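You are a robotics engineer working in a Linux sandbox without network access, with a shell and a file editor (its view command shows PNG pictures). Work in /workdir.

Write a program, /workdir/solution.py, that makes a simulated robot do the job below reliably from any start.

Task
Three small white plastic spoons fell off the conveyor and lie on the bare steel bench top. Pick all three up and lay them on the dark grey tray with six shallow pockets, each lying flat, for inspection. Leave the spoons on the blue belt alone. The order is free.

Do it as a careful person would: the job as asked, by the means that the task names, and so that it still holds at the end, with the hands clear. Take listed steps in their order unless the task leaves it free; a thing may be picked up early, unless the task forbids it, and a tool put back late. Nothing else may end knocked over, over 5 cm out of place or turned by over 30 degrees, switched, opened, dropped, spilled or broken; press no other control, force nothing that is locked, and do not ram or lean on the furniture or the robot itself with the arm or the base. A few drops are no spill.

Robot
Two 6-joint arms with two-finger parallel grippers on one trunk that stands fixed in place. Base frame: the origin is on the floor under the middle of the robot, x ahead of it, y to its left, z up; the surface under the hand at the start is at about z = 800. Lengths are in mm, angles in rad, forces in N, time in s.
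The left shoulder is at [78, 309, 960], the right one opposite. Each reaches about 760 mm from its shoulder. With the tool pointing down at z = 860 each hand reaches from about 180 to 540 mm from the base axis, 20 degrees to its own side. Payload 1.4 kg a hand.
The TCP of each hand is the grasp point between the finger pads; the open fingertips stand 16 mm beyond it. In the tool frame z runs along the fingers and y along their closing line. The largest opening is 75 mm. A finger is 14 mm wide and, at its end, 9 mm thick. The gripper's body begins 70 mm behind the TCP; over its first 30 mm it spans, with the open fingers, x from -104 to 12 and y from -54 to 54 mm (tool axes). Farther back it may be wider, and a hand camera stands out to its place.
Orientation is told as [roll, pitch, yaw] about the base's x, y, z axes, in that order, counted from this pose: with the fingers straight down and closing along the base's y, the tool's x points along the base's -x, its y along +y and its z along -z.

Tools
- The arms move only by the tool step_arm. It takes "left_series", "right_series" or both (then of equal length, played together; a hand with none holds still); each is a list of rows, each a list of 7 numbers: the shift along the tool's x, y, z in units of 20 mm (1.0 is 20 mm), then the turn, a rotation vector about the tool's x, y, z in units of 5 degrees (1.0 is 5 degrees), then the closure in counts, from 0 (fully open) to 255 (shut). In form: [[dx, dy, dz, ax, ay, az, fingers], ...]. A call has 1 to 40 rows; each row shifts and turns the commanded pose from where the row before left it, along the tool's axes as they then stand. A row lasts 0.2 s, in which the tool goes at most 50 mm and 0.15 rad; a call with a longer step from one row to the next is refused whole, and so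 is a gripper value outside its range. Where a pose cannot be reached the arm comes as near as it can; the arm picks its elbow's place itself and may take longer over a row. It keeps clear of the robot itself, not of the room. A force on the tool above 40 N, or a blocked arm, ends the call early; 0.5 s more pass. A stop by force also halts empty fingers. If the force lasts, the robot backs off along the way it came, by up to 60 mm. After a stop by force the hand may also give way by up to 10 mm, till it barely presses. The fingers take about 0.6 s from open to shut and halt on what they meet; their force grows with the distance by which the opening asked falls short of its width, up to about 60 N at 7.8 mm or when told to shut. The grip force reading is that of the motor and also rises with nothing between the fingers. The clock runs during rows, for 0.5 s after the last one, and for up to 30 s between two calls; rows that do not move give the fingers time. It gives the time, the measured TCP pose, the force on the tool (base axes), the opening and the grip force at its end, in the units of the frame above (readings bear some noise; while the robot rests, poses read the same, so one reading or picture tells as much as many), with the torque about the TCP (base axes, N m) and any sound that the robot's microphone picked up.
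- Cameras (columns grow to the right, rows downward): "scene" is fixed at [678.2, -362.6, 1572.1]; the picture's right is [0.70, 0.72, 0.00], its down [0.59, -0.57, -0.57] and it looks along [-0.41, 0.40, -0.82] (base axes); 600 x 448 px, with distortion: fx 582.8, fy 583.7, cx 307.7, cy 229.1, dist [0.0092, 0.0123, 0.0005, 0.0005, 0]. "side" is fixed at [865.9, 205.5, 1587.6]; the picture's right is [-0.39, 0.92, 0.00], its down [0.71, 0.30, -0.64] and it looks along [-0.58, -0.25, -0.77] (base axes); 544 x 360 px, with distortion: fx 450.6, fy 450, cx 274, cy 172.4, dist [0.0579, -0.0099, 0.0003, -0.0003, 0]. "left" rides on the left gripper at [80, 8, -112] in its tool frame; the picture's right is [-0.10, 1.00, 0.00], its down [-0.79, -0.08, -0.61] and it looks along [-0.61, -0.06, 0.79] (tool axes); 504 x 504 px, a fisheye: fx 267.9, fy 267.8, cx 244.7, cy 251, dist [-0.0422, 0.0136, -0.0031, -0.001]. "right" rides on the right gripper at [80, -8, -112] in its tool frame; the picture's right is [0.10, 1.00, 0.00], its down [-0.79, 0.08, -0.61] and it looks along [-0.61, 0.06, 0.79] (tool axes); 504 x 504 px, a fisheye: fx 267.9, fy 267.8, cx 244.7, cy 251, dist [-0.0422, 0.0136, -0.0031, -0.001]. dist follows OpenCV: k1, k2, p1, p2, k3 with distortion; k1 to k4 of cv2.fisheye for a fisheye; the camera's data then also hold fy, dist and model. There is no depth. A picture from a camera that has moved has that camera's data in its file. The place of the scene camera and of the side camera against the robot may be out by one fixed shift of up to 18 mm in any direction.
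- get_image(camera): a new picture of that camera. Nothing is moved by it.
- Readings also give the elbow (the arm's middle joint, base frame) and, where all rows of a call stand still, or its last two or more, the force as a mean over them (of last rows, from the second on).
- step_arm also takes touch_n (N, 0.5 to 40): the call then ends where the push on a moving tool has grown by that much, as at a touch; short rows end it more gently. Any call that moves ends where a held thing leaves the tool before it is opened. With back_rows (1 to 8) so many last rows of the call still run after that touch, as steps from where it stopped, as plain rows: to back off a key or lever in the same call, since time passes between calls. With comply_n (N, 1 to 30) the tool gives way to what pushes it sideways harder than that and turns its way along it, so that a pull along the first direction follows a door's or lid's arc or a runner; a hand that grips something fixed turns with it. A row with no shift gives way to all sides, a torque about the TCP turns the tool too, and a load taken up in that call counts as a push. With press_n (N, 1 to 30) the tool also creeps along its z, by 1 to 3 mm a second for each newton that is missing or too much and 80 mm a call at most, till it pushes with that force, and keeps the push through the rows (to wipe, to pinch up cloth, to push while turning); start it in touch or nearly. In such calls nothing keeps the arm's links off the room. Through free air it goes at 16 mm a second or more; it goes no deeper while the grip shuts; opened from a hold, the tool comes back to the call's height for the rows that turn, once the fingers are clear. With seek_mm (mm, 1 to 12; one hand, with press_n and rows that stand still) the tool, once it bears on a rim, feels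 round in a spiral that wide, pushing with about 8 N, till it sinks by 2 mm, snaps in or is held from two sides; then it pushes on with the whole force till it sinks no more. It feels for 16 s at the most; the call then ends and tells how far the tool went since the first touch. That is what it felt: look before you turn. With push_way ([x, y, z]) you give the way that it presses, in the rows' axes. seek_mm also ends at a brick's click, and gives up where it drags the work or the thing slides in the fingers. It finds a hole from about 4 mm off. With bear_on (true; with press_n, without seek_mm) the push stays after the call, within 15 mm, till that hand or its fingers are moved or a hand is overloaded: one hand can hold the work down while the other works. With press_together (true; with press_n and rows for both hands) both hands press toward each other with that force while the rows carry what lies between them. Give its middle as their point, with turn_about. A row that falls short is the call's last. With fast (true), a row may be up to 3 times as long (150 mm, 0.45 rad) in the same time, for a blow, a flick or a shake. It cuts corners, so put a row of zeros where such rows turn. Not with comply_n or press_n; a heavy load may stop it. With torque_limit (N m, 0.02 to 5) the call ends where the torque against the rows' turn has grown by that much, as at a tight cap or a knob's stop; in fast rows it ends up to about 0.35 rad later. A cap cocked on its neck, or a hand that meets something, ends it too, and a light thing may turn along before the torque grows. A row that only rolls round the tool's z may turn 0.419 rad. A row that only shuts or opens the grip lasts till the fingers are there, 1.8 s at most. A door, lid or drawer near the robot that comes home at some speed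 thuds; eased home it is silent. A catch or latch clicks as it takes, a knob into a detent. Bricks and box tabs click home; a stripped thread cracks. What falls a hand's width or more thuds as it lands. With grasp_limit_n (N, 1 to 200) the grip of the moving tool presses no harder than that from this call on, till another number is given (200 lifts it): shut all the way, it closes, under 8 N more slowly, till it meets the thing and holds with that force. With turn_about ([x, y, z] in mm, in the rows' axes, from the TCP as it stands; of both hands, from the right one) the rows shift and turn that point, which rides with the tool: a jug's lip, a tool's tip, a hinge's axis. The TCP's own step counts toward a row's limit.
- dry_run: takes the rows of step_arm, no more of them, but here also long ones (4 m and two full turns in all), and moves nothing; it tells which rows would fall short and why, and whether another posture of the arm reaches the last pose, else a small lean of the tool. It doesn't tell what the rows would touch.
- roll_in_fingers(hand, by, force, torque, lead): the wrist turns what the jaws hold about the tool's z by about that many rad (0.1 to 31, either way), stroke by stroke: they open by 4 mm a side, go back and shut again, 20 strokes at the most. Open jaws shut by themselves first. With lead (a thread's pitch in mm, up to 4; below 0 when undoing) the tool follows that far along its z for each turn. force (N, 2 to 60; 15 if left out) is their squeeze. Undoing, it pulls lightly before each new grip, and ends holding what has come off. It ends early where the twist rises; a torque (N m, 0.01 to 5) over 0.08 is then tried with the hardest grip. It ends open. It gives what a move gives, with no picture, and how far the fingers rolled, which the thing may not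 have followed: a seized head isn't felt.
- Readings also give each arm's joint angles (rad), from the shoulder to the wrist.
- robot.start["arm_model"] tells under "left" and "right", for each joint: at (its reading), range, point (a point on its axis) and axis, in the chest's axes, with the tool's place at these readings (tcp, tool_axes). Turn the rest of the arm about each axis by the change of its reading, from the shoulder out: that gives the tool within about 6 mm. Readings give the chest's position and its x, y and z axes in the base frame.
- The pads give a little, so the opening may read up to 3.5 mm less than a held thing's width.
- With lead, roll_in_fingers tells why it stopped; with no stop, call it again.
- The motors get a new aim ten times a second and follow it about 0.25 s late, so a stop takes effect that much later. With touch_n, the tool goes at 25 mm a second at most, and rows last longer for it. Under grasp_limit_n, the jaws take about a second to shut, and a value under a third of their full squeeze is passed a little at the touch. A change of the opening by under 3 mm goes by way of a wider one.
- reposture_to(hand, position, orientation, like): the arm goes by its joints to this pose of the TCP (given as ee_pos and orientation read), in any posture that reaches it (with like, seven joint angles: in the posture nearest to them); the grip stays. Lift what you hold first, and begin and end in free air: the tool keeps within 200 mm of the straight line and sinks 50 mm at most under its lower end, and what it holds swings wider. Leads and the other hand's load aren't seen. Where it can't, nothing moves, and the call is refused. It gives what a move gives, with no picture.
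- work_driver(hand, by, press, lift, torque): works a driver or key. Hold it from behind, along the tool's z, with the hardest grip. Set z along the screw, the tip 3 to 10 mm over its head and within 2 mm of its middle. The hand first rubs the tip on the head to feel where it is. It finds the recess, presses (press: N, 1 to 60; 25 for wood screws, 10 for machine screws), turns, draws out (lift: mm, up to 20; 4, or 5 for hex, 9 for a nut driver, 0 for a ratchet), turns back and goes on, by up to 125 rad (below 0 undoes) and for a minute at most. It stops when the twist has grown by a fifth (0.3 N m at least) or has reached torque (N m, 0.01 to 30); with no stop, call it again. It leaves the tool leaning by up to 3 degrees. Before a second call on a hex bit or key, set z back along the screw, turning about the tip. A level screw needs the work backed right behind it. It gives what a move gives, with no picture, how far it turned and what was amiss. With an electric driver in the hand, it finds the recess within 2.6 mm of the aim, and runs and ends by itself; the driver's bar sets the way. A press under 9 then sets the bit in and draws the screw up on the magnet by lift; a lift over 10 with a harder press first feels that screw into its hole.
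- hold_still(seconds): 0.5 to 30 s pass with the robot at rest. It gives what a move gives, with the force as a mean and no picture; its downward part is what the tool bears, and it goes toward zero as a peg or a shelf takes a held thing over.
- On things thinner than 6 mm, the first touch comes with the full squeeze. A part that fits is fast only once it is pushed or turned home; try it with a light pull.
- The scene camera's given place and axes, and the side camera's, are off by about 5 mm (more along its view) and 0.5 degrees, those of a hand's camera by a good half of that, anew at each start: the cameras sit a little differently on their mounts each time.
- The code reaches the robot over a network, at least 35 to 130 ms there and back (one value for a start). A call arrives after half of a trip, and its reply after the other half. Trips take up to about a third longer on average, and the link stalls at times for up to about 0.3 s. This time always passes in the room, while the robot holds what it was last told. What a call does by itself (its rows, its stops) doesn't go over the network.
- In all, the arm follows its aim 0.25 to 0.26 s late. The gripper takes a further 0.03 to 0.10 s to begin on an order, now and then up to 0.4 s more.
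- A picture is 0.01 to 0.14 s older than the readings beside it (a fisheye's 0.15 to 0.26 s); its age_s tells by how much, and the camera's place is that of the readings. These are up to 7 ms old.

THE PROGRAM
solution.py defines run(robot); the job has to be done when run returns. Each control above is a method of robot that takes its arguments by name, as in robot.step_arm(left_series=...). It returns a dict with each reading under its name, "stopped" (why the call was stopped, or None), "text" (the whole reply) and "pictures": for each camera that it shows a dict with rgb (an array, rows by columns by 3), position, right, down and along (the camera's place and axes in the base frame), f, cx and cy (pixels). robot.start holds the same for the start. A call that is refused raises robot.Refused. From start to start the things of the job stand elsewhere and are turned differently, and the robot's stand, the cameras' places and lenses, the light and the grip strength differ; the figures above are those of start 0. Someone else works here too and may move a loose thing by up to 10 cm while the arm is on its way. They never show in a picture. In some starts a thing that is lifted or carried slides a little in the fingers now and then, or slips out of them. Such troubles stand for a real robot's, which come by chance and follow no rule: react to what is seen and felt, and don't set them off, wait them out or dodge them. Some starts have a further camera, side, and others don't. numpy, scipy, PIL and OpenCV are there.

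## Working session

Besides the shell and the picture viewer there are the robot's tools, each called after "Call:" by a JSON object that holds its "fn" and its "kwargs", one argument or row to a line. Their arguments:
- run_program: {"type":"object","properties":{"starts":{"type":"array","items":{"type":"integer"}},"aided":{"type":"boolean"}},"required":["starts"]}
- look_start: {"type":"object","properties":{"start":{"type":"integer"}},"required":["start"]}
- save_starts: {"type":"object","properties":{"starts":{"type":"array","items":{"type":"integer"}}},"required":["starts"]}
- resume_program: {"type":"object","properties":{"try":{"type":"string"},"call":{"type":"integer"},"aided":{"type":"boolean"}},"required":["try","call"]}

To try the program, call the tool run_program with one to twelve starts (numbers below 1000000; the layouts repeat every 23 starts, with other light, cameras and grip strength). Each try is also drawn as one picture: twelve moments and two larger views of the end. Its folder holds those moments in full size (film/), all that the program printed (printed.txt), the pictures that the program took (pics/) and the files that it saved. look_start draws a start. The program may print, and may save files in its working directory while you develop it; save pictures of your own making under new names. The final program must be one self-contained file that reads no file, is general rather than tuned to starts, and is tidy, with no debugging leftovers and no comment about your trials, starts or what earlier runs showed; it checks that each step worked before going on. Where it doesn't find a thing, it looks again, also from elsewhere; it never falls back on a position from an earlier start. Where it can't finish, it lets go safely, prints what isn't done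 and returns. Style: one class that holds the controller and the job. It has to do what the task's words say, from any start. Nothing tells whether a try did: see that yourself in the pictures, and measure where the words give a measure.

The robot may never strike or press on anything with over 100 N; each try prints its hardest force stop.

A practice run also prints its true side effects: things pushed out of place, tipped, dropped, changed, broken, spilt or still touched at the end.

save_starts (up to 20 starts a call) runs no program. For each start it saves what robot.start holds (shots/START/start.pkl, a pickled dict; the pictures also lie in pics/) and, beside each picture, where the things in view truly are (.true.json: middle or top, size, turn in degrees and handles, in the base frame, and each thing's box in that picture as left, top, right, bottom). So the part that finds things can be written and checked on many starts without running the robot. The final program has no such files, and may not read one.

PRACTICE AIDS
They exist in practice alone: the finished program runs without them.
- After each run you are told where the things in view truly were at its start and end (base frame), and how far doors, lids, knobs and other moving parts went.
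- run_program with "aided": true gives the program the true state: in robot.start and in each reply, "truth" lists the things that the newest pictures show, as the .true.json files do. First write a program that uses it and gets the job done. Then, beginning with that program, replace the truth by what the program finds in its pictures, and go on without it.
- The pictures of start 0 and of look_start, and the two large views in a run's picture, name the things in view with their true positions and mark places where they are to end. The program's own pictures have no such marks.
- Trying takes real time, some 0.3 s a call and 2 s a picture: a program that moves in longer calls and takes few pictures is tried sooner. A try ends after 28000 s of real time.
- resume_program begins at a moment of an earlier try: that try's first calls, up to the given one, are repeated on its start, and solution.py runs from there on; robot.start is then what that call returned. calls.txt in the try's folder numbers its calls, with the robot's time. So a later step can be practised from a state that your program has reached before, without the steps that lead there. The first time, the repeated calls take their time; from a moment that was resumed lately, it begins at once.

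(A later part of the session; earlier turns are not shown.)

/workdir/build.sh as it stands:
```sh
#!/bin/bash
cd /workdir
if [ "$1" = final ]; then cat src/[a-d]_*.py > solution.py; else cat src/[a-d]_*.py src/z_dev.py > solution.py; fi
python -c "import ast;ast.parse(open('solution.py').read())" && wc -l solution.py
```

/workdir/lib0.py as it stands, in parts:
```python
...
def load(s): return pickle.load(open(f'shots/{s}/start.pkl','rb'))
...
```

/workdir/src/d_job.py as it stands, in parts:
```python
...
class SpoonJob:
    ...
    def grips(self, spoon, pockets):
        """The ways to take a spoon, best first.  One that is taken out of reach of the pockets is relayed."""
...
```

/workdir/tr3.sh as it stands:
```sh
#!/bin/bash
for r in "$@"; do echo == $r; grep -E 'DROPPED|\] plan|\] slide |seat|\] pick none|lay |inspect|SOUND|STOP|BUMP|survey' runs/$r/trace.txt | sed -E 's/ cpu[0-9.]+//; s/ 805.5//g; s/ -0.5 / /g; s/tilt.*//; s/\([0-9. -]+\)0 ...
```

Call:
{"fn": "run_program", "kwargs": {
  "starts": [1,3,13,2,16],
  "aided": true
}}

```text
start 1: the program ran to its end; ended at 917 s after 562 calls; force stops 0; side effects: none; picture: runs/050_start1/film.png
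truly, at the start (base frame, mm): plastic spoon middle [303.0, 42.0, 803.0], turned -76.0 degrees; sample tray middle [457.0, 80.0, 805.0], turned 174.0 degrees; plastic spoon middle [402.0, -186.0, 803.0], turned 151.0 degrees; plastic spoon middle [294.0, -184.0, 803.0], turned 162.0 degrees; sample cup middle [560.0, 300.0, 828.0], turned -90.0 degrees; catch tray middle [654.0, -171.0, 825.0], turned -90.0 degrees; measuring wheel middle [715.0, -6.0, 932.0], turned to -0.0 degrees (shut 0.0, open 360.0); tare key middle [547.0, 407.0, 836.0], slid to -0.0 (shut 0.0, open 2.0); encoder arm middle [731.0, 31.0, 929.0], turned to -0.0 degrees (shut 0.0, open 100.0); tub lid middle [685.0, 305.0, 856.0], turned -90.0 degrees; batch tub middle [685.0, 305.0, 829.0], turned -90.0 degrees
truly, at the end (base frame, mm): plastic spoon middle [424.0, 123.0, 808.0], turned -4.0 degrees; sample tray middle [457.0, 80.0, 805.0], turned 174.0 degrees; plastic spoon middle [419.0, 85.0, 808.0], turned 176.0 degrees; plastic spoon middle [418.0, 47.0, 808.0], turned 177.0 degrees; tare key middle [547.0, 407.0, 836.0], slid to -0.0 (shut 0.0, open 2.0); sample cup middle [560.0, 300.0, 828.0], turned -90.0 degrees; scrap cup middle [575.0, -485.0, 828.0], turned -90.0 degrees; bench scale middle [615.0, 450.0, 821.0], turned -90.0 degrees; start button middle [572.0, -605.0, 874.0], slid to -0.0 (shut 0.0, open 4.0); tub lid middle [685.0, 305.0, 856.0], turned -90.0 degrees
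truly, parts that move: measuring wheel turns from 0 (shut) to 360 (open) degrees: -0 at the start, -0 to -0 on the way, -0 at the end; tare key slides from 0 (shut) to 2 (open) mm: -0 at the start, -0 to -0 on the way, -0 at the end; encoder arm turns from 0 (shut) to 100 (open) degrees: -0 at the start, -0 to -0 on the way, -0 at the end; start button slides from 0 (shut) to 4 (open) mm: -0 at the start, -0 to -0 on the way, -0 at the end
Done: all three spoons lie flat in pockets of the tray.

start 3: the program ran to its end; ended at 745 s after 488 calls; force stops 0; side effects: none; picture: runs/050_start3/film.png
truly, at the start (base frame, mm): plastic spoon middle [272.0, 61.0, 803.0], turned -67.0 degrees; sample tray middle [331.0, -84.0, 805.0], turned -173.0 degrees; plastic spoon middle [333.0, -265.0, 803.0], turned -106.0 degrees; plastic spoon middle [262.0, -317.0, 803.0], turned 1.0 degrees; scrap cup middle [525.0, -485.0, 828.0], turned -90.0 degrees; catch tray middle [604.0, -171.0, 825.0], turned -90.0 degrees; start button middle [522.0, -605.0, 874.0], slid to -0.0 (shut 0.0, open 4.0); sample cup middle [440.0, 300.0, 828.0], turned -90.0 degrees; scorched spoon middle [614.0, -506.0, 807.0], turned 86.0 degrees; measuring wheel middle [665.0, -6.0, 932.0], turned to -0.0 degrees (shut 0.0, open 360.0); inspection dish middle [645.0, -475.0, 808.0], turned -90.0 degrees; encoder arm middle [681.0, 31.0, 929.0], turned to -0.0 degrees (shut 0.0, open 100.0); speed dial middle [595.0, -605.0, 883.0], turned to 0.0 degrees (shut 0.0, open 120.0); stop button middle [522.0, -675.0, 874.0], slid to -0.0 (shut 0.0, open 4.0); tub lid middle [565.0, 305.0, 856.0], turned -90.0 degrees; batch tub middle [565.0, 305.0, 829.0], turned -90.0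 degrees
truly, at the end (base frame, mm): plastic spoon middle [369.0, -79.0, 808.0], turned -173.0 degrees; sample tray middle [331.0, -84.0, 805.0], turned -173.0 degrees; plastic spoon middle [373.0, -116.0, 808.0], turned 13.0 degrees; plastic spoon middle [363.0, -40.0, 808.0], turned 9.0 degrees; tare key middle [427.0, 407.0, 836.0], slid to -0.0 (shut 0.0, open 2.0); sample cup middle [440.0, 300.0, 828.0], turned -90.0 degrees; bench scale middle [495.0, 450.0, 821.0], turned -90.0 degrees; scrap cup middle [525.0, -485.0, 828.0], turned -90.0 degrees; tub lid middle [565.0, 305.0, 856.0], turned -90.0 degrees; batch tub middle [565.0, 305.0, 829.0], turned -90.0 degrees; start button middle [522.0, -605.0, 874.0], slid to -0.0 (shut 0.0, open 4.0); batch card middle [445.0, 625.0, 801.0], turned -86.0 degrees; catch tray middle [604.0, -171.0, 825.0], turned -90.0 degrees; speed dial middle [595.0, -605.0, 883.0], turned to 0.0 degrees (shut 0.0, open 120.0); stop button middle [522.0, -675.0, 874.0], slid to -0.0 (shut 0.0, open 4.0); inspection dish middle [645.0, -475.0, 808.0], turned -90.0 degrees
truly, parts that move: start button slides from 0 (shut) to 4 (open) mm: -0 at the start, -0 to -0 on the way, -0 at the end; measuring wheel turns from 0 (shut) to 360 (open) degrees: -0 at the start, -0 to -0 on the way, -0 at the end; encoder arm turns from 0 (shut) to 100 (open) degrees: -0 at the start, -0 to -0 on the way, -0 at the end; speed dial turns from 0 (shut) to 120 (open) degrees: 0 at the start, 0 to 0 on the way, 0 at the end; stop button slides from 0 (shut) to 4 (open) mm: -0 at the start, -0 to -0 on the way, -0 at the end; tare key slides from 0 (shut) to 2 (open) mm: -0 at the start, -0 to -0 on the way, -0 at the end; direction switch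 turns from 0 (shut) to 60 (open) degrees: 0 at the start, 0 to 0 on the way, 0 at the end
Done: all three spoons lie flat in pockets of the tray.

start 13: the program ran to its end; ended at 864 s after 574 calls; force stops 0; side effects: none; picture: runs/050_start13/film.png
truly, at the start (base frame, mm): plastic spoon middle [317.0, 291.0, 803.0], turned -99.0 degrees; sample tray middle [342.0, 67.0, 805.0], turned 157.0 degrees; plastic spoon middle [340.0, -209.0, 803.0], turned 59.0 degrees; plastic spoon middle [285.0, -120.0, 803.0], turned -132.0 degrees; catch tray middle [654.0, -71.0, 825.0], turned -90.0 degrees; scrap cup middle [575.0, -385.0, 828.0], turned -90.0 degrees; sample cup middle [521.0, 400.0, 828.0], turned -90.0 degrees; measuring wheel middle [715.0, 94.0, 932.0], turned to -0.0 degrees (shut 0.0, open 360.0)
truly, at the end (base frame, mm): plastic spoon middle [391.0, 89.0, 808.0], turned 157.0 degrees; sample tray middle [342.0, 67.0, 805.0], turned 157.0 degrees; plastic spoon middle [362.0, 16.0, 808.0], turned -34.0 degrees; plastic spoon middle [293.0, 46.0, 808.0], turned 157.0 degrees; sample cup middle [521.0, 400.0, 828.0], turned -90.0 degrees; tare key middle [508.0, 507.0, 836.0], slid to -0.0 (shut 0.0, open 2.0); scrap cup middle [575.0, -385.0, 828.0], turned -90.0 degrees; start button middle [572.0, -505.0, 874.0], slid to -0.0 (shut 0.0, open 4.0); tub lid middle [646.0, 405.0, 856.0], turned -90.0 degrees; stop button middle [572.0, -575.0, 874.0], slid to -0.0 (shut 0.0, open 4.0); bench scale middle [576.0, 550.0, 821.0], turned -90.0 degrees; batch tub middle [646.0, 405.0, 829.0], turned -90.0 degrees; speed dial middle [645.0, -505.0, 883.0], turned to 0.0 degrees (shut 0.0, open 120.0)
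truly, parts that move: measuring wheel turns from 0 (shut) to 360 (open) degrees: -0 at the start, -0 to -0 on the way, -0 at the end; start button slides from 0 (shut) to 4 (open) mm: -0 at the start, -0 to -0 on the way, -0 at the end; stop button slides from 0 (shut) to 4 (open) mm: -0 at the start, -0 to -0 on the way, -0 at the end; speed dial turns from 0 (shut) to 120 (open) degrees: 0 at the start, 0 to 0 on the way, 0 at the end; tare key slides from 0 (shut) to 2 (open) mm: -0 at the start, -0 to -0 on the way, -0 at the end; encoder arm turns from 0 (shut) to 100 (open) degrees: -0 at the start, -0 to -0 on the way, -0 at the end; direction switch turns from 0 (shut) to 60 (open) degrees: 0 at the start, 0 to 0 on the way, 0 at the end; main switch turns from 0 (shut) to 90 (open) degrees: 90 at the start, 90 to 90 on the way, 90 at the end
Done: all three spoons lie flat in pockets of the tray.

start 2: the program ran to its end; ended at 721 s after 438 calls; force stops 0; side effects: none; picture: runs/050_start2/film.png
truly, at the start (base frame, mm): plastic spoon middle [426.0, 174.0, 803.0], turned -16.0 degrees; sample tray middle [404.0, 67.0, 805.0], turned 170.0 degrees; plastic spoon middle [466.0, -157.0, 803.0], turned -73.0 degrees; plastic spoon middle [342.0, -206.0, 803.0], turned -46.0 degrees; sample cup middle [535.0, 350.0, 828.0], turned -90.0 degrees; measuring wheel middle [665.0, 44.0, 932.0], turned to -0.0 degrees (shut 0.0, open 360.0); encoder arm middle [681.0, 81.0, 929.0], turned to -0.0 degrees (shut 0.0, open 100.0); tare key middle [522.0, 457.0, 836.0], slid to -0.0 (shut 0.0, open 2.0); catch tray middle [604.0, -121.0, 825.0], turned -90.0 degrees; tub lid middle [660.0, 355.0, 856.0], turned -90.0 degrees
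truly, at the end (base frame, mm): plastic spoon middle [374.0, 112.0, 808.0], turned -7.0 degrees; sample tray middle [404.0, 67.0, 805.0], turned 170.0 degrees; plastic spoon middle [361.0, 35.0, 808.0], turned 170.0 degrees; plastic spoon middle [367.0, 74.0, 808.0], turned 169.0 degrees; sample cup middle [535.0, 350.0, 828.0], turned -90.0 degrees; tare key middle [522.0, 457.0, 836.0], slid to -0.0 (shut 0.0, open 2.0); scrap cup middle [525.0, -435.0, 828.0], turned -90.0 degrees; start button middle [522.0, -555.0, 874.0], slid to -0.0 (shut 0.0, open 4.0); stop button middle [522.0, -625.0, 874.0], slid to -0.0 (shut 0.0, open 4.0); bench scale middle [590.0, 500.0, 821.0], turned -90.0 degrees; speed dial middle [595.0, -555.0, 883.0], turned to 0.0 degrees (shut 0.0, open 120.0); tub lid middle [660.0, 355.0, 856.0], turned -90.0 degrees
truly, parts that move: measuring wheel turns from 0 (shut) to 360 (open) degrees: -0 at the start, -0 to -0 on the way, -0 at the end; encoder arm turns from 0 (shut) to 100 (open) degrees: -0 at the start, -0 to -0 on the way, -0 at the end; tare key slides from 0 (shut) to 2 (open) mm: -0 at the start, -0 to -0 on the way, -0 at the end; start button slides from 0 (shut) to 4 (open) mm: -0 at the start, -0 to -0 on the way, -0 at the end; stop button slides from 0 (shut) to 4 (open) mm: -0 at the start, -0 to -0 on the way, -0 at the end; speed dial turns from 0 (shut) to 120 (open) degrees: 0 at the start, 0 to 0 on the way, 0 at the end; main switch turns from 0 (shut) to 90 (open) degrees: 90 at the start, 90 to 90 on the way, 90 at the end
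Done: all three spoons lie flat in pockets of the tray.

start 16: the program ran to its end; ended at 1210 s after 677 calls; force stops 0; side effects: spoon on the floor; spoon was dropped, not set down; picture: runs/050_start16/film.png
truly, at the start (base frame, mm): plastic spoon middle [527.0, 224.0, 803.0], turned 16.0 degrees; sample tray middle [503.0, -108.0, 805.0], turned 6.0 degrees; plastic spoon middle [431.0, -288.0, 803.0], turned -114.0 degrees; plastic spoon middle [338.0, -137.0, 803.0], turned 134.0 degrees; tare key middle [587.0, 407.0, 836.0], slid to -0.0 (shut 0.0, open 2.0); sample cup middle [600.0, 300.0, 828.0], turned -90.0 degrees; bench scale middle [655.0, 450.0, 821.0], turned -90.0 degrees; batch card middle [605.0, 625.0, 801.0], turned -86.0 degrees; scrap cup middle [625.0, -485.0, 828.0], turned -90.0 degrees; catch tray middle [704.0, -171.0, 825.0], turned -90.0 degrees
truly, at the end (base frame, mm): plastic spoon middle [465.0, -72.0, 808.0], turned 6.0 degrees; sample tray middle [503.0, -108.0, 805.0], turned 6.0 degrees; plastic spoon middle [177.0, -351.0, 3.0], turned -133.0 degrees; plastic spoon middle [471.0, -151.0, 808.0], turned -175.0 degrees; tare key middle [587.0, 407.0, 836.0], slid to -0.0 (shut 0.0, open 2.0); sample cup middle [600.0, 300.0, 828.0], turned -90.0 degrees; scrap cup middle [625.0, -485.0, 828.0], turned -90.0 degrees
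truly, parts that move: tare key slides from 0 (shut) to 2 (open) mm: -0 at the start, -0 to -0 on the way, -0 at the end; encoder arm turns from 0 (shut) to 100 (open) degrees: -0 at the start, -0 to -0 on the way, -0 at the end; measuring wheel turns from 0 (shut) to 360 (open) degrees: -0 at the start, -0 to -0 on the way, -0 at the end; start button slides from 0 (shut) to 4 (open) mm: -0 at the start, -0 to -0 on the way, -0 at the end; speed dial turns from 0 (shut) to 120 (open) degrees: 0 at the start, 0 to 0 on the way, 0 at the end; stop button slides from 0 (shut) to 4 (open) mm: -0 at the start, -0 to -0 on the way, -0 at the end; air shut-off valve turns from 0 (shut) to 90 (open) degrees: 90 at the start, 90 to 90 on the way, 90 at the end; pressure knob turns from 0 (shut) to 180 (open) degrees: 180 at the start, 180 to 180 on the way, 180 at the end
Not done: 2 of 3 spoons lie on the tray, 2 of them flat in a pocket.
```

```bash
cd /workdir; for d in runs/050_start*; do echo == $d; grep -E 'DROPPED|STOP.*limit' $d/trace.txt | sed 's/DROPPED//' | cut -c1-130; done; ./tr3.sh 050_start16 | cut -c1-130 | head -70
```

```text
== runs/050_start1
 right T180 lean 14 cost 4.6 pitch -16.0 at [26.7  0.   2.9] w 10.6 lifted True kept True 11.0
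 right T0 lean -7 cost 8.1 pitch 7.6 at [-21.6  -0.    6.5] w 12.2 lifted True kept True 12.1
 right T0 lean -7 cost 7.7 pitch 5.7 at [-22.2  -0.    7.4] w 12.3 lifted True kept True 12.2
 right T0 lean -7 cost 7.7 pitch 5.9 at [-23.5  -0.    7.6] w 11.4 lifted True kept True 10.8
 right T0 lean -7 cost 7.7 pitch 5.3 at [-22.3  -0.    7.4] w 13.0 lifted True kept True 13.1
 right T0 lean -7 cost 7.7 pitch 5.1 at [-21.5  -0.    7.7] w 12.1 lifted True kept True 11.7
 right T0 lean -7 cost 7.7 pitch 6.2 at [-23.   -0.    7.4] w 11.9 lifted True kept True 11.9
== runs/050_start13
 right T0 lean -7 cost 4.6 pitch 6.5 at [-24.4  -0.    6.5] w 12.2 lifted True kept True 12.1
 right T0 lean -7 cost 4.3 pitch 5.6 at [-22.1  -0.    6.8] w 13.1 lifted True kept True 13.0
 right T0 lean -7 cost 4.2 pitch 4.4 at [-22.5  -0.    7.7] w 13.2 lifted True kept True 13.1
 right T0 lean -7 cost 4.3 pitch 5.5 at [-26.4  -0.    6.6] w 11.0 lifted True kept True 10.9
 right T0 lean -7 cost 4.2 pitch 5.5 at [-25.   -0.    7.2] w 12.9 lifted True kept True 12.8
 right T0 lean -7 cost 4.2 pitch 5.2 at [-23.6  -0.    7.3] w 13.0 lifted True kept True 12.9
 right T0 lean -7 cost 4.2 pitch 5.0 at [-23.7  -0.    7.4] w 12.8 lifted True kept True 12.7
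== runs/050_start16
 right T0 lean -7 cost 7.8 pitch 4.1 at [-21.6   0.    8.3] w 12.8 lifted True kept True 12.8
 right T0 lean -7 cost 8.0 pitch 5.8 at [-24.3   0.    7.2] w 11.6 lifted True kept True 11.5
 right T180 lean 7 cost 2.6 pitch -5.9 at [23.4 -0.   6.8] w 11.7 lifted True kept True 12.0
 right T0 lean -7 cost 8.2 pitch 6.9 at [-21.2   0.    6.9] w 12.6 lifted True kept True 12.5
 right T0 lean -7 cost 8.0 pitch 5.7 at [-23.    0.    7.2] w 12.7 lifted True kept True 12.7
 right T180 lean 7 cost 2.7 pitch -5.1 no pick 40.0
 right T180 lean 7 cost 2.3 pitch -7.8 at [23.  -0.   6.4] w 9.1 lifted True kept True 8.8
== runs/050_start2
 none (486.5 -160.6 805.5 -72)0.81/0 (521.4 -258.7 805.5 -76)0.68/0 (428.1 255.1 805.5 23)0.67/0 (494.2 338.7 805.5 -107)0.31/0F
== runs/050_start3
 right T180 lean 7 cost 4.0 pitch -8.6 at [24.3  0.   4.7] w 12.1 lifted True kept True 12.0
 right T0 lean -7 cost 4.4 pitch 7.1 at [-21.  -0.   6.] w 12.4 lifted True kept True 12.3
 right T180 lean 7 cost 2.4 pitch -6.3 at [23.9  0.   5.7] w 12.3 lifted True kept True 12.3
 right T0 lean -7 cost 4.4 pitch 6.7 at [-20.8  -0.    5.8] w 14.2 lifted True kept True 14.1
 right T0 lean -7 cost 4.2 pitch 4.9 at [-24.4  -0.    5.4] w 11.3 lifted True kept True 11.2
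 right T180 lean 7 cost 2.5 pitch -5.8 at [24.8  0.   5.9] w 10.6 lifted True kept True 10.6
 right T0 lean -7 cost 4.3 pitch 6.6 at [-21.   -0.    6.3] w 13.9 lifted True kept False 0.1
== 050_start16
[0-41] survey [ 648. -192.] [[554.0, -471.0, 42.0], [546.0, 282.0, 42.0]] (529 226 17)0.63/0 (332 -135 135)0.76/0 (427 -294 -114)0
[41-46]  laid  | (529 226 17)0.63/0 (332 -135 135)0.76/0 (427 -294 -114)0.72/0 
[118-119] play PRESS still True at (459 -294 816 18) lean 5 F [6.3, 0.2, 9.0]
[119-120] play PRESS still True at (459 -292 815 18) lean 4 F [2.3, -0.1, 10.9]
DROPPED right T0 lean -7 cost 7 pitch 4 at [-21   0.    8.3] w 12 lifted True kept True 12.8
[159-160] play PRESS still True at (399 -295 816 76) lean 6 F [-3.2, 2.1, 9.8]
[160-161] play PRESS still True at (390 -294 816 75) lean 6 F [-4.0, 2.6, 12.5]
DROPPED right T0 lean -7 cost 8 pitch 5 at [-24   0.    7.2] w 11 lifted True kept True 11.5
[203-204] play PRESS still True at (400 -291 816 -101) lean 7 F [-2.4, -0.2, 10.8]
[204-205] play PRESS still True at (388 -289 815 -101) lean 6 F [-2.9, -0.4, 12.8]
DROPPED right T180 lean 7 cost 2 pitch -5 at [23 -0.   6.8] w 11 lifted True kept True 12.0
[246-247] play PRESS still True at (397 -297 816 -102) lean 7 F [-5.5, -0.2, 11.5]
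[247-248] play PRESS still True at (387 -295 814 -103) lean 7 F [-4.9, -1.8, 11.6]
DROPPED right T0 lean -7 cost 8 pitch 6 at [-21   0.    6.9] w 12 lifted True kept True 12.5
[289-290] play PRESS still True at (401 -293 817 81) lean 6 F [0.9, 3.4, 10.4]
[290-291] play PRESS still True at (392 -292 815 81) lean 6 F [-4.3, 2.4, 13.1]
DROPPED right T0 lean -7 cost 8 pitch 5 at [-23.    0.    7.2] w 12 lifted True kept True 12.7
[329-330] play PRESS still True at (397 -293 816 -105) lean 7 F [-2.1, 0.8, 11.3]
[330-331] play PRESS still True at (385 -290 815 -104) lean 5 F [-3.4, -0.1, 13.2]
[313-333] pick none
DROPPED right T180 lean 7 cost 2 pitch -5 no pick 40.0
[357-358] play PRESS still True at (375 -264 817 -54) lean 9 F [-3.9, 1.4, 10.1]
[358-359] play PRESS still True at (366 -270 815 -53) lean 8 F [-5.3, -1.0, 13.9]
DROPPED right T180 lean 7 cost 2 pitch -7 at [23.  -0.   6.4] w 9 lifted True kept True 8.8
   STOP 366 stopped in row 15 (right hand): the held thing left the tool
   SOUND 366 ['heard: thud, thud']
[373-373] plan left (529 226 17) turned -0 lean 30 cost 5.87
   STOP 394 stopped in row 4 (left hand): the held thing left the tool
[392-397] lay False
[403-406]  laid  | (333 -137 134)0.76/0 (518 197 -19)0.68/0
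[406-406] plan left (518 197 -19) turned -0 lean 30 cost 2.48
[428-458] lay True
[458-462]  laid [2] | (333 -137 134)0.76/0 
[462-462] plan right (333 -137 134) turned 180 lean 0 cost 0.64
[481-492] lay True
[492-496]  laid [0] [2] | 
[499-541] survey [ 640. -176.] [[557.0, -478.0, 42.0], [545.0, 283.0, 42.0]] 
[541-544]  laid [0] [2] | 
[544-577] survey [ 640. -176.] [[565.0, -459.0, 42.0], [546.0, 291.0, 42.0]] 
[577-580]  laid [0] [2] | 
[580-617] survey [ 644. -172.] [[552.0, 302.0, 42.0]] 
[617-620]  laid [0] [2] | 
[639-664] survey [ 644. -240.] [] 
[664-667]  laid [0] [2] | 
```

```bash
cd /workdir; grep -n -B12 -A6 'STOP 366' runs/050_start16/trace.txt | cut -c1-170; python - <<'EOF'
import pickle,numpy as np
np.set_printoptions(precision=1,suppress=True)
L=pickle.load(open('/workdir/runs/050_start16/log.pkl','rb'))
for k,v in L:
    if k=='drive' and 360<=v['n']<=368: print(v['n'],v['t0'][:3,3],v['t1'][:3,3],np.degrees(np.arctan2(-v['t1'][0,1],v['t1'][1,1])).round(),v['holding'],v['done'])
EOF
```

```text
133-[335-336 t555 cpu0.0] set_fingers right 40.0 -> 40.0 f 0.0 at (403.3 -294.1 870.3 -105)
134-[340-340 t561 cpu6.9] note_spoons (529.9 226.1 805.5 17)0.63/0 (331.8 -135.7 805.5 134)0.76/0 (178.8 -6.5 805.5 130)0.32/0 (360.6 -244.7 805.5 128)0.51/0F
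135-[343-343 t574 cpu1.8] note_spoons (529.9 226.1 805.5 17)0.63/0 (331.8 -135.7 805.5 134)0.76/0 (178.8 -6.5 805.5 130)0.32/0 (363.1 -244.9 805.5 126)0.62/4F
136-[343-345 t579 cpu0.0] settle [-0.1  1.3  0.2] [0.  0.6 0.3] deg F [3.5, 1.0, 1.4]
137-     match 0.60 (363.5 -245.7 805.5 126) moved (-0.9 0.3 0.0 1)
138-[348-355 t588 cpu0.1] touch_down h 1.0 [ 0.6  0.7 -1. ] [-0.1  3.1  0.2] deg F [-3.9, 0.5, 1.6]
139-     match 0.59 (363.4 -245.4 806.5 126) moved (0.3 -0.2 0.0 -1)
140-[357-358 t591 cpu0.0] play PRESS still True at (375.9 -264.6 817.1 -54) lean 9 F [-3.9, 1.4, 10.1]
141-[358-359 t596 cpu0.0] play PRESS still True at (366.2 -270.5 815.9 -53) lean 8 F [-5.3, -1.0, 13.9]
142-[359-360 t598 cpu0.0] set_fingers right 0 -> 9.1 f 14.4 at (366.2 -270.5 815.9 -53)
143-[340-360 t598 cpu2.5] pick [23.  -0.   6.4]
144-DROPPED right T180 lean 7 cost 2.3 pitch -7.8 at [23.  -0.   6.4] w 9.1 lifted True kept True 8.8
145:   STOP 366 stopped in row 15 (right hand): the held thing left the tool; the commanded pose is now the measured one
146-   SOUND 366 ['heard: thud, thud']
147-[365-366 t607 cpu0.0] go FAILED right (399.8 -263.7 851.7 80) [9.1 2.4 0.5] [-1.2 -0.7 44.6] deg
148-[366-367 t608 cpu0.0] set_fingers right 24.5 -> 24.0 f 0.0 at (390.6 -266.0 851.1 36)
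149-[365-367 t608 cpu0.0] put_down (400.0 -262.8 805.5 80)
150-[368-369 t611 cpu0.0] set_fingers right 40.0 -> 40.1 f 0.1 at (391.1 -265.9 871.6 36)
151-[373-373 t615 cpu7.0] note_spoons (529.9 226.1 805.5 17)0.63/0 (333.2 -137.0 805.5 134)0.76/0 (178.8 -6.5 805.5 130)0.32/0
361 [ 366.2 -270.5  815.9] [ 376.9 -268.8  838.9] -54.0 True True
362 [ 376.9 -268.8  838.9] [ 366.5 -270.6  849.4] -53.0 True True
363 [ 366.5 -270.6  849.4] [ 328.8 -210.   849.9] -53.0 True True
364 [ 328.8 -210.   849.9] [ 365.2 -270.7  849.3] -53.0 True True
366 [ 365.3 -270.8  849.4] [ 390.7 -266.1  851.2] 36.0 False False
368 [ 390.6 -266.   851.1] [ 390.7 -265.5  870.5] 36.0 False True
```

```bash
cd /workdir; cat > t76.py <<'EOF'
import sys,pickle,glob,numpy as np,math
from multiprocessing import Pool
from types import SimpleNamespace as NS
def load(d):
    g={}; exec(''.join(open(f).read() for f in sorted(glob.glob(d+'/[a-d]_*.py'))),g); return g
S=pickle.load(open('runs/046_start330/log.pkl','rb'))[0][1]
def job(a):
    d,front=a; g=load(d); j=g['SpoonJob'](NS(start=S))
    j.conveyor=g['CONVEYOR_BLOCKS']+(front,-130,0,0); j.tray=g['flat_pose'](300,-900,811,0); 
    L=g['LEANS']; pockets={(h,l):0.5 for h in g['HANDS'] for l in L}
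    out=[]
    for x in (350,400,460):
        for y in range(-360,361,120):
            for t in range(0,360,30):
                s=NS(pose=g['flat_pose'](x,y,805.5,math.radians(t)),flipped=True,tries=0,score=.6); j.loose=[s]
                G=j.grips(s,pockets)
                out.append((x,y,t,round(math.degrees(G[0].lean)) if G else 99,G[0].cost if G else 99))
    return a,np.array(out)
with Pool(4) as p:
    for a,o in p.map(job,[(d,f) for d in ('src_v8','src') for f in (540,640)]):
        print(a,{int(l):int((o[:,3]==l).sum()) for l in np.unique(o[:,3])}); print('   none:',o[o[:,3]==99][:,:3].astype(int).tolist()[:30]); print('   steep:',o[(o[:,3]>14)&(o[:,3]<99)][:,:4].astype(int).tolist()[:30])
EOF
time python t76.py
```

```text
('src_v8', 540) {0: 215, 7: 12, 14: 4, 20: 5, 30: 12, 99: 4}
   none: [[460, -120, 120], [460, -120, 150], [460, -120, 210], [460, -120, 240]]
   steep: [[460, -360, 180, 30], [460, -360, 210, 30], [460, -240, 30, 20], [460, -240, 150, 30], [460, -240, 180, 30], [460, -240, 210, 30], [460, -240, 240, 30], [460, -240, 330, 20], [460, -120, 30, 20], [460, -120, 180, 30], [460, -120, 330, 20], [460, 0, 60, 20], [460, 0, 120, 30], [460, 0, 180, 30], [460, 120, 120, 30], [460, 120, 150, 30], [460, 120, 180, 30]]
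('src_v8', 640) {0: 245, 7: 6, 20: 1}
   none: []
   steep: [[460, 0, 180, 20]]
('src', 540) {-7: 66, 7: 150, 20: 4, 30: 13, 99: 19}
   none: [[460, -360, 0], [460, -360, 30], [460, -240, 0], [460, -240, 30], [460, -240, 60], [460, -240, 330], [460, -120, 0], [460, -120, 30], [460, -120, 60], [460, -120, 120], [460, -120, 150], [460, -120, 210], [460, -120, 240], [460, -120, 330], [460, 0, 0], [460, 0, 30], [460, 0, 330], [460, 120, 0], [460, 120, 300]]
   steep: [[460, -360, 180, 30], [460, -360, 210, 30], [460, -240, 150, 30], [460, -240, 180, 30], [460, -240, 210, 30], [460, -240, 240, 30], [460, -120, 180, 30], [460, 0, 60, 20], [460, 0, 90, 20], [460, 0, 120, 30], [460, 0, 180, 30], [460, 0, 240, 30], [460, 0, 270, 20], [460, 0, 300, 20], [460, 120, 120, 30], [460, 120, 150, 30], [460, 120, 180, 30]]
('src', 640) {-7: 78, 7: 170, 20: 3, 99: 1}
   none: [[460, 0, 0]]
   steep: [[460, 0, 90, 20], [460, 0, 180, 20], [460, 0, 270, 20]]
real	2m37.496s
user	5m1.488s
sys	0m0.788s
```

```bash
cd /workdir; sed -i 's/for x in (350,400,460)/for x in (X,)/; s/d,front=a;/d,front,X=a;/; s/\[(d,f) for d in (.src_v8.,.src.) for f in (540,640)\]/[("src",540,420),("src",540,440),("src",590,440),("src",590,460)]/' t76.py; time python t76.py; grep -n 'MIDDLE\|off_middle' src/*.py | cut -c1-150
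```

```text
('src', 540, 420) {-7: 26, 7: 47, 14: 6, 20: 4, 99: 1}
   none: [[420, 0, 0]]
   steep: [[420, -240, 150, 20], [420, -240, 210, 20], [420, -120, 150, 20], [420, -120, 210, 20]]
('src', 540, 440) {-7: 27, 7: 36, 14: 2, 20: 4, 25: 6, 30: 4, 99: 5}
   none: [[440, -240, 30], [440, -240, 330], [440, -120, 30], [440, -120, 330], [440, 0, 0]]
   steep: [[440, -360, 180, 25], [440, -360, 210, 25], [440, -240, 150, 30], [440, -240, 180, 25], [440, -240, 210, 30], [440, -240, 240, 20], [440, -120, 150, 30], [440, -120, 180, 25], [440, -120, 210, 30], [440, -120, 240, 20], [440, 0, 180, 25], [440, 120, 120, 20], [440, 120, 150, 20], [440, 120, 180, 25]]
('src', 590, 440) {-7: 24, 7: 56, 14: 3, 99: 1}
   none: [[440, 0, 0]]
   steep: []
('src', 590, 460) {-7: 28, 7: 48, 14: 4, 20: 3, 99: 1}
   none: [[460, 0, 0]]
   steep: [[460, 0, 90, 20], [460, 0, 180, 20], [460, 0, 270, 20]]
src/a_head.py:21:MIDDLE = (370.0, 440.0)    # x range that is well clear of both the bench's edge and the conveyor
src/a_head.py:179:def off_middle(place):
src/a_head.py:180:    return max(MIDDLE[0] - place[0, 3], place[0, 3] - MIDDLE[1], 0)
src/d_job.py:148:        for limit in np.arange(max(end[0, 3] for end in ends), MIDDLE[1] - 30, -30):
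src/d_job.py:394:        if by_stub and spoon.tries < 3 and off_middle(spoon.pose) > 25:
src/d_job.py:431:        for y, x in itertools.product(sorted(range(-200, 201, 40), key=abs), MIDDLE):
src/d_job.py:605:            safe = off_middle(goal) < max(off_middle(spoon.pose) + 5, 25) and min(way) > min(way[0] - 2, 35)
src/d_job.py:606:            return safe, min(way[-1], 40) - 0.1 * gap(goal, spoon.pose) - 0.3 * off_middle(goal)
real	0m37.126s
user	1m12.756s
sys	0m0.406s
```

```bash
cd /workdir; sed -i 's/^MIDDLE = (370.0, 440.0) /MIDDLE = (370.0, 415.0) /' src/a_head.py; rm -rf src_v9; cp -r src src_v9; ./build.sh final; python - <<'EOF'
import ast,re
s=open('/workdir/solution.py').read(); t=ast.parse(s)
print('long lines',[i+1 for i,l in enumerate(s.split('\n')) if len(l)>120])
print('classes',[n.name for n in ast.walk(t) if isinstance(n,ast.ClassDef)])
names=[]
for n in t.body:
    if isinstance(n,ast.Assign):
        for x in n.targets: names+=[y.id for y in ast.walk(x) if isinstance(y,ast.Name)]
    elif isinstance(n,ast.FunctionDef): names.append(n.name)
    elif isinstance(n,(ast.Import,ast.ImportFrom)): names+=[(a.asname or a.name) for a in n.names]
    elif isinstance(n,ast.ClassDef): names+=[m.name for m in n.body if isinstance(m,ast.FunctionDef)]
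print('unused',[n for n in names if len(re.findall(r'\b'+re.escape(n)+r'\b',s))<2])
print('suspect',re.findall(r'.*\b(?:truth|pickle|open\(|trial|debug|start \d|TODO).*',s))
EOF
python -m pyflakes solution.py 2>&1 | head; md5sum solution.py
```

```text
1333 solution.py
long lines []
classes ['SpoonJob']
unused ['__init__']
suspect []
python3.13: No module named pyflakes
12894728a0d3fff9dd32c02ac8802c62  solution.py
```

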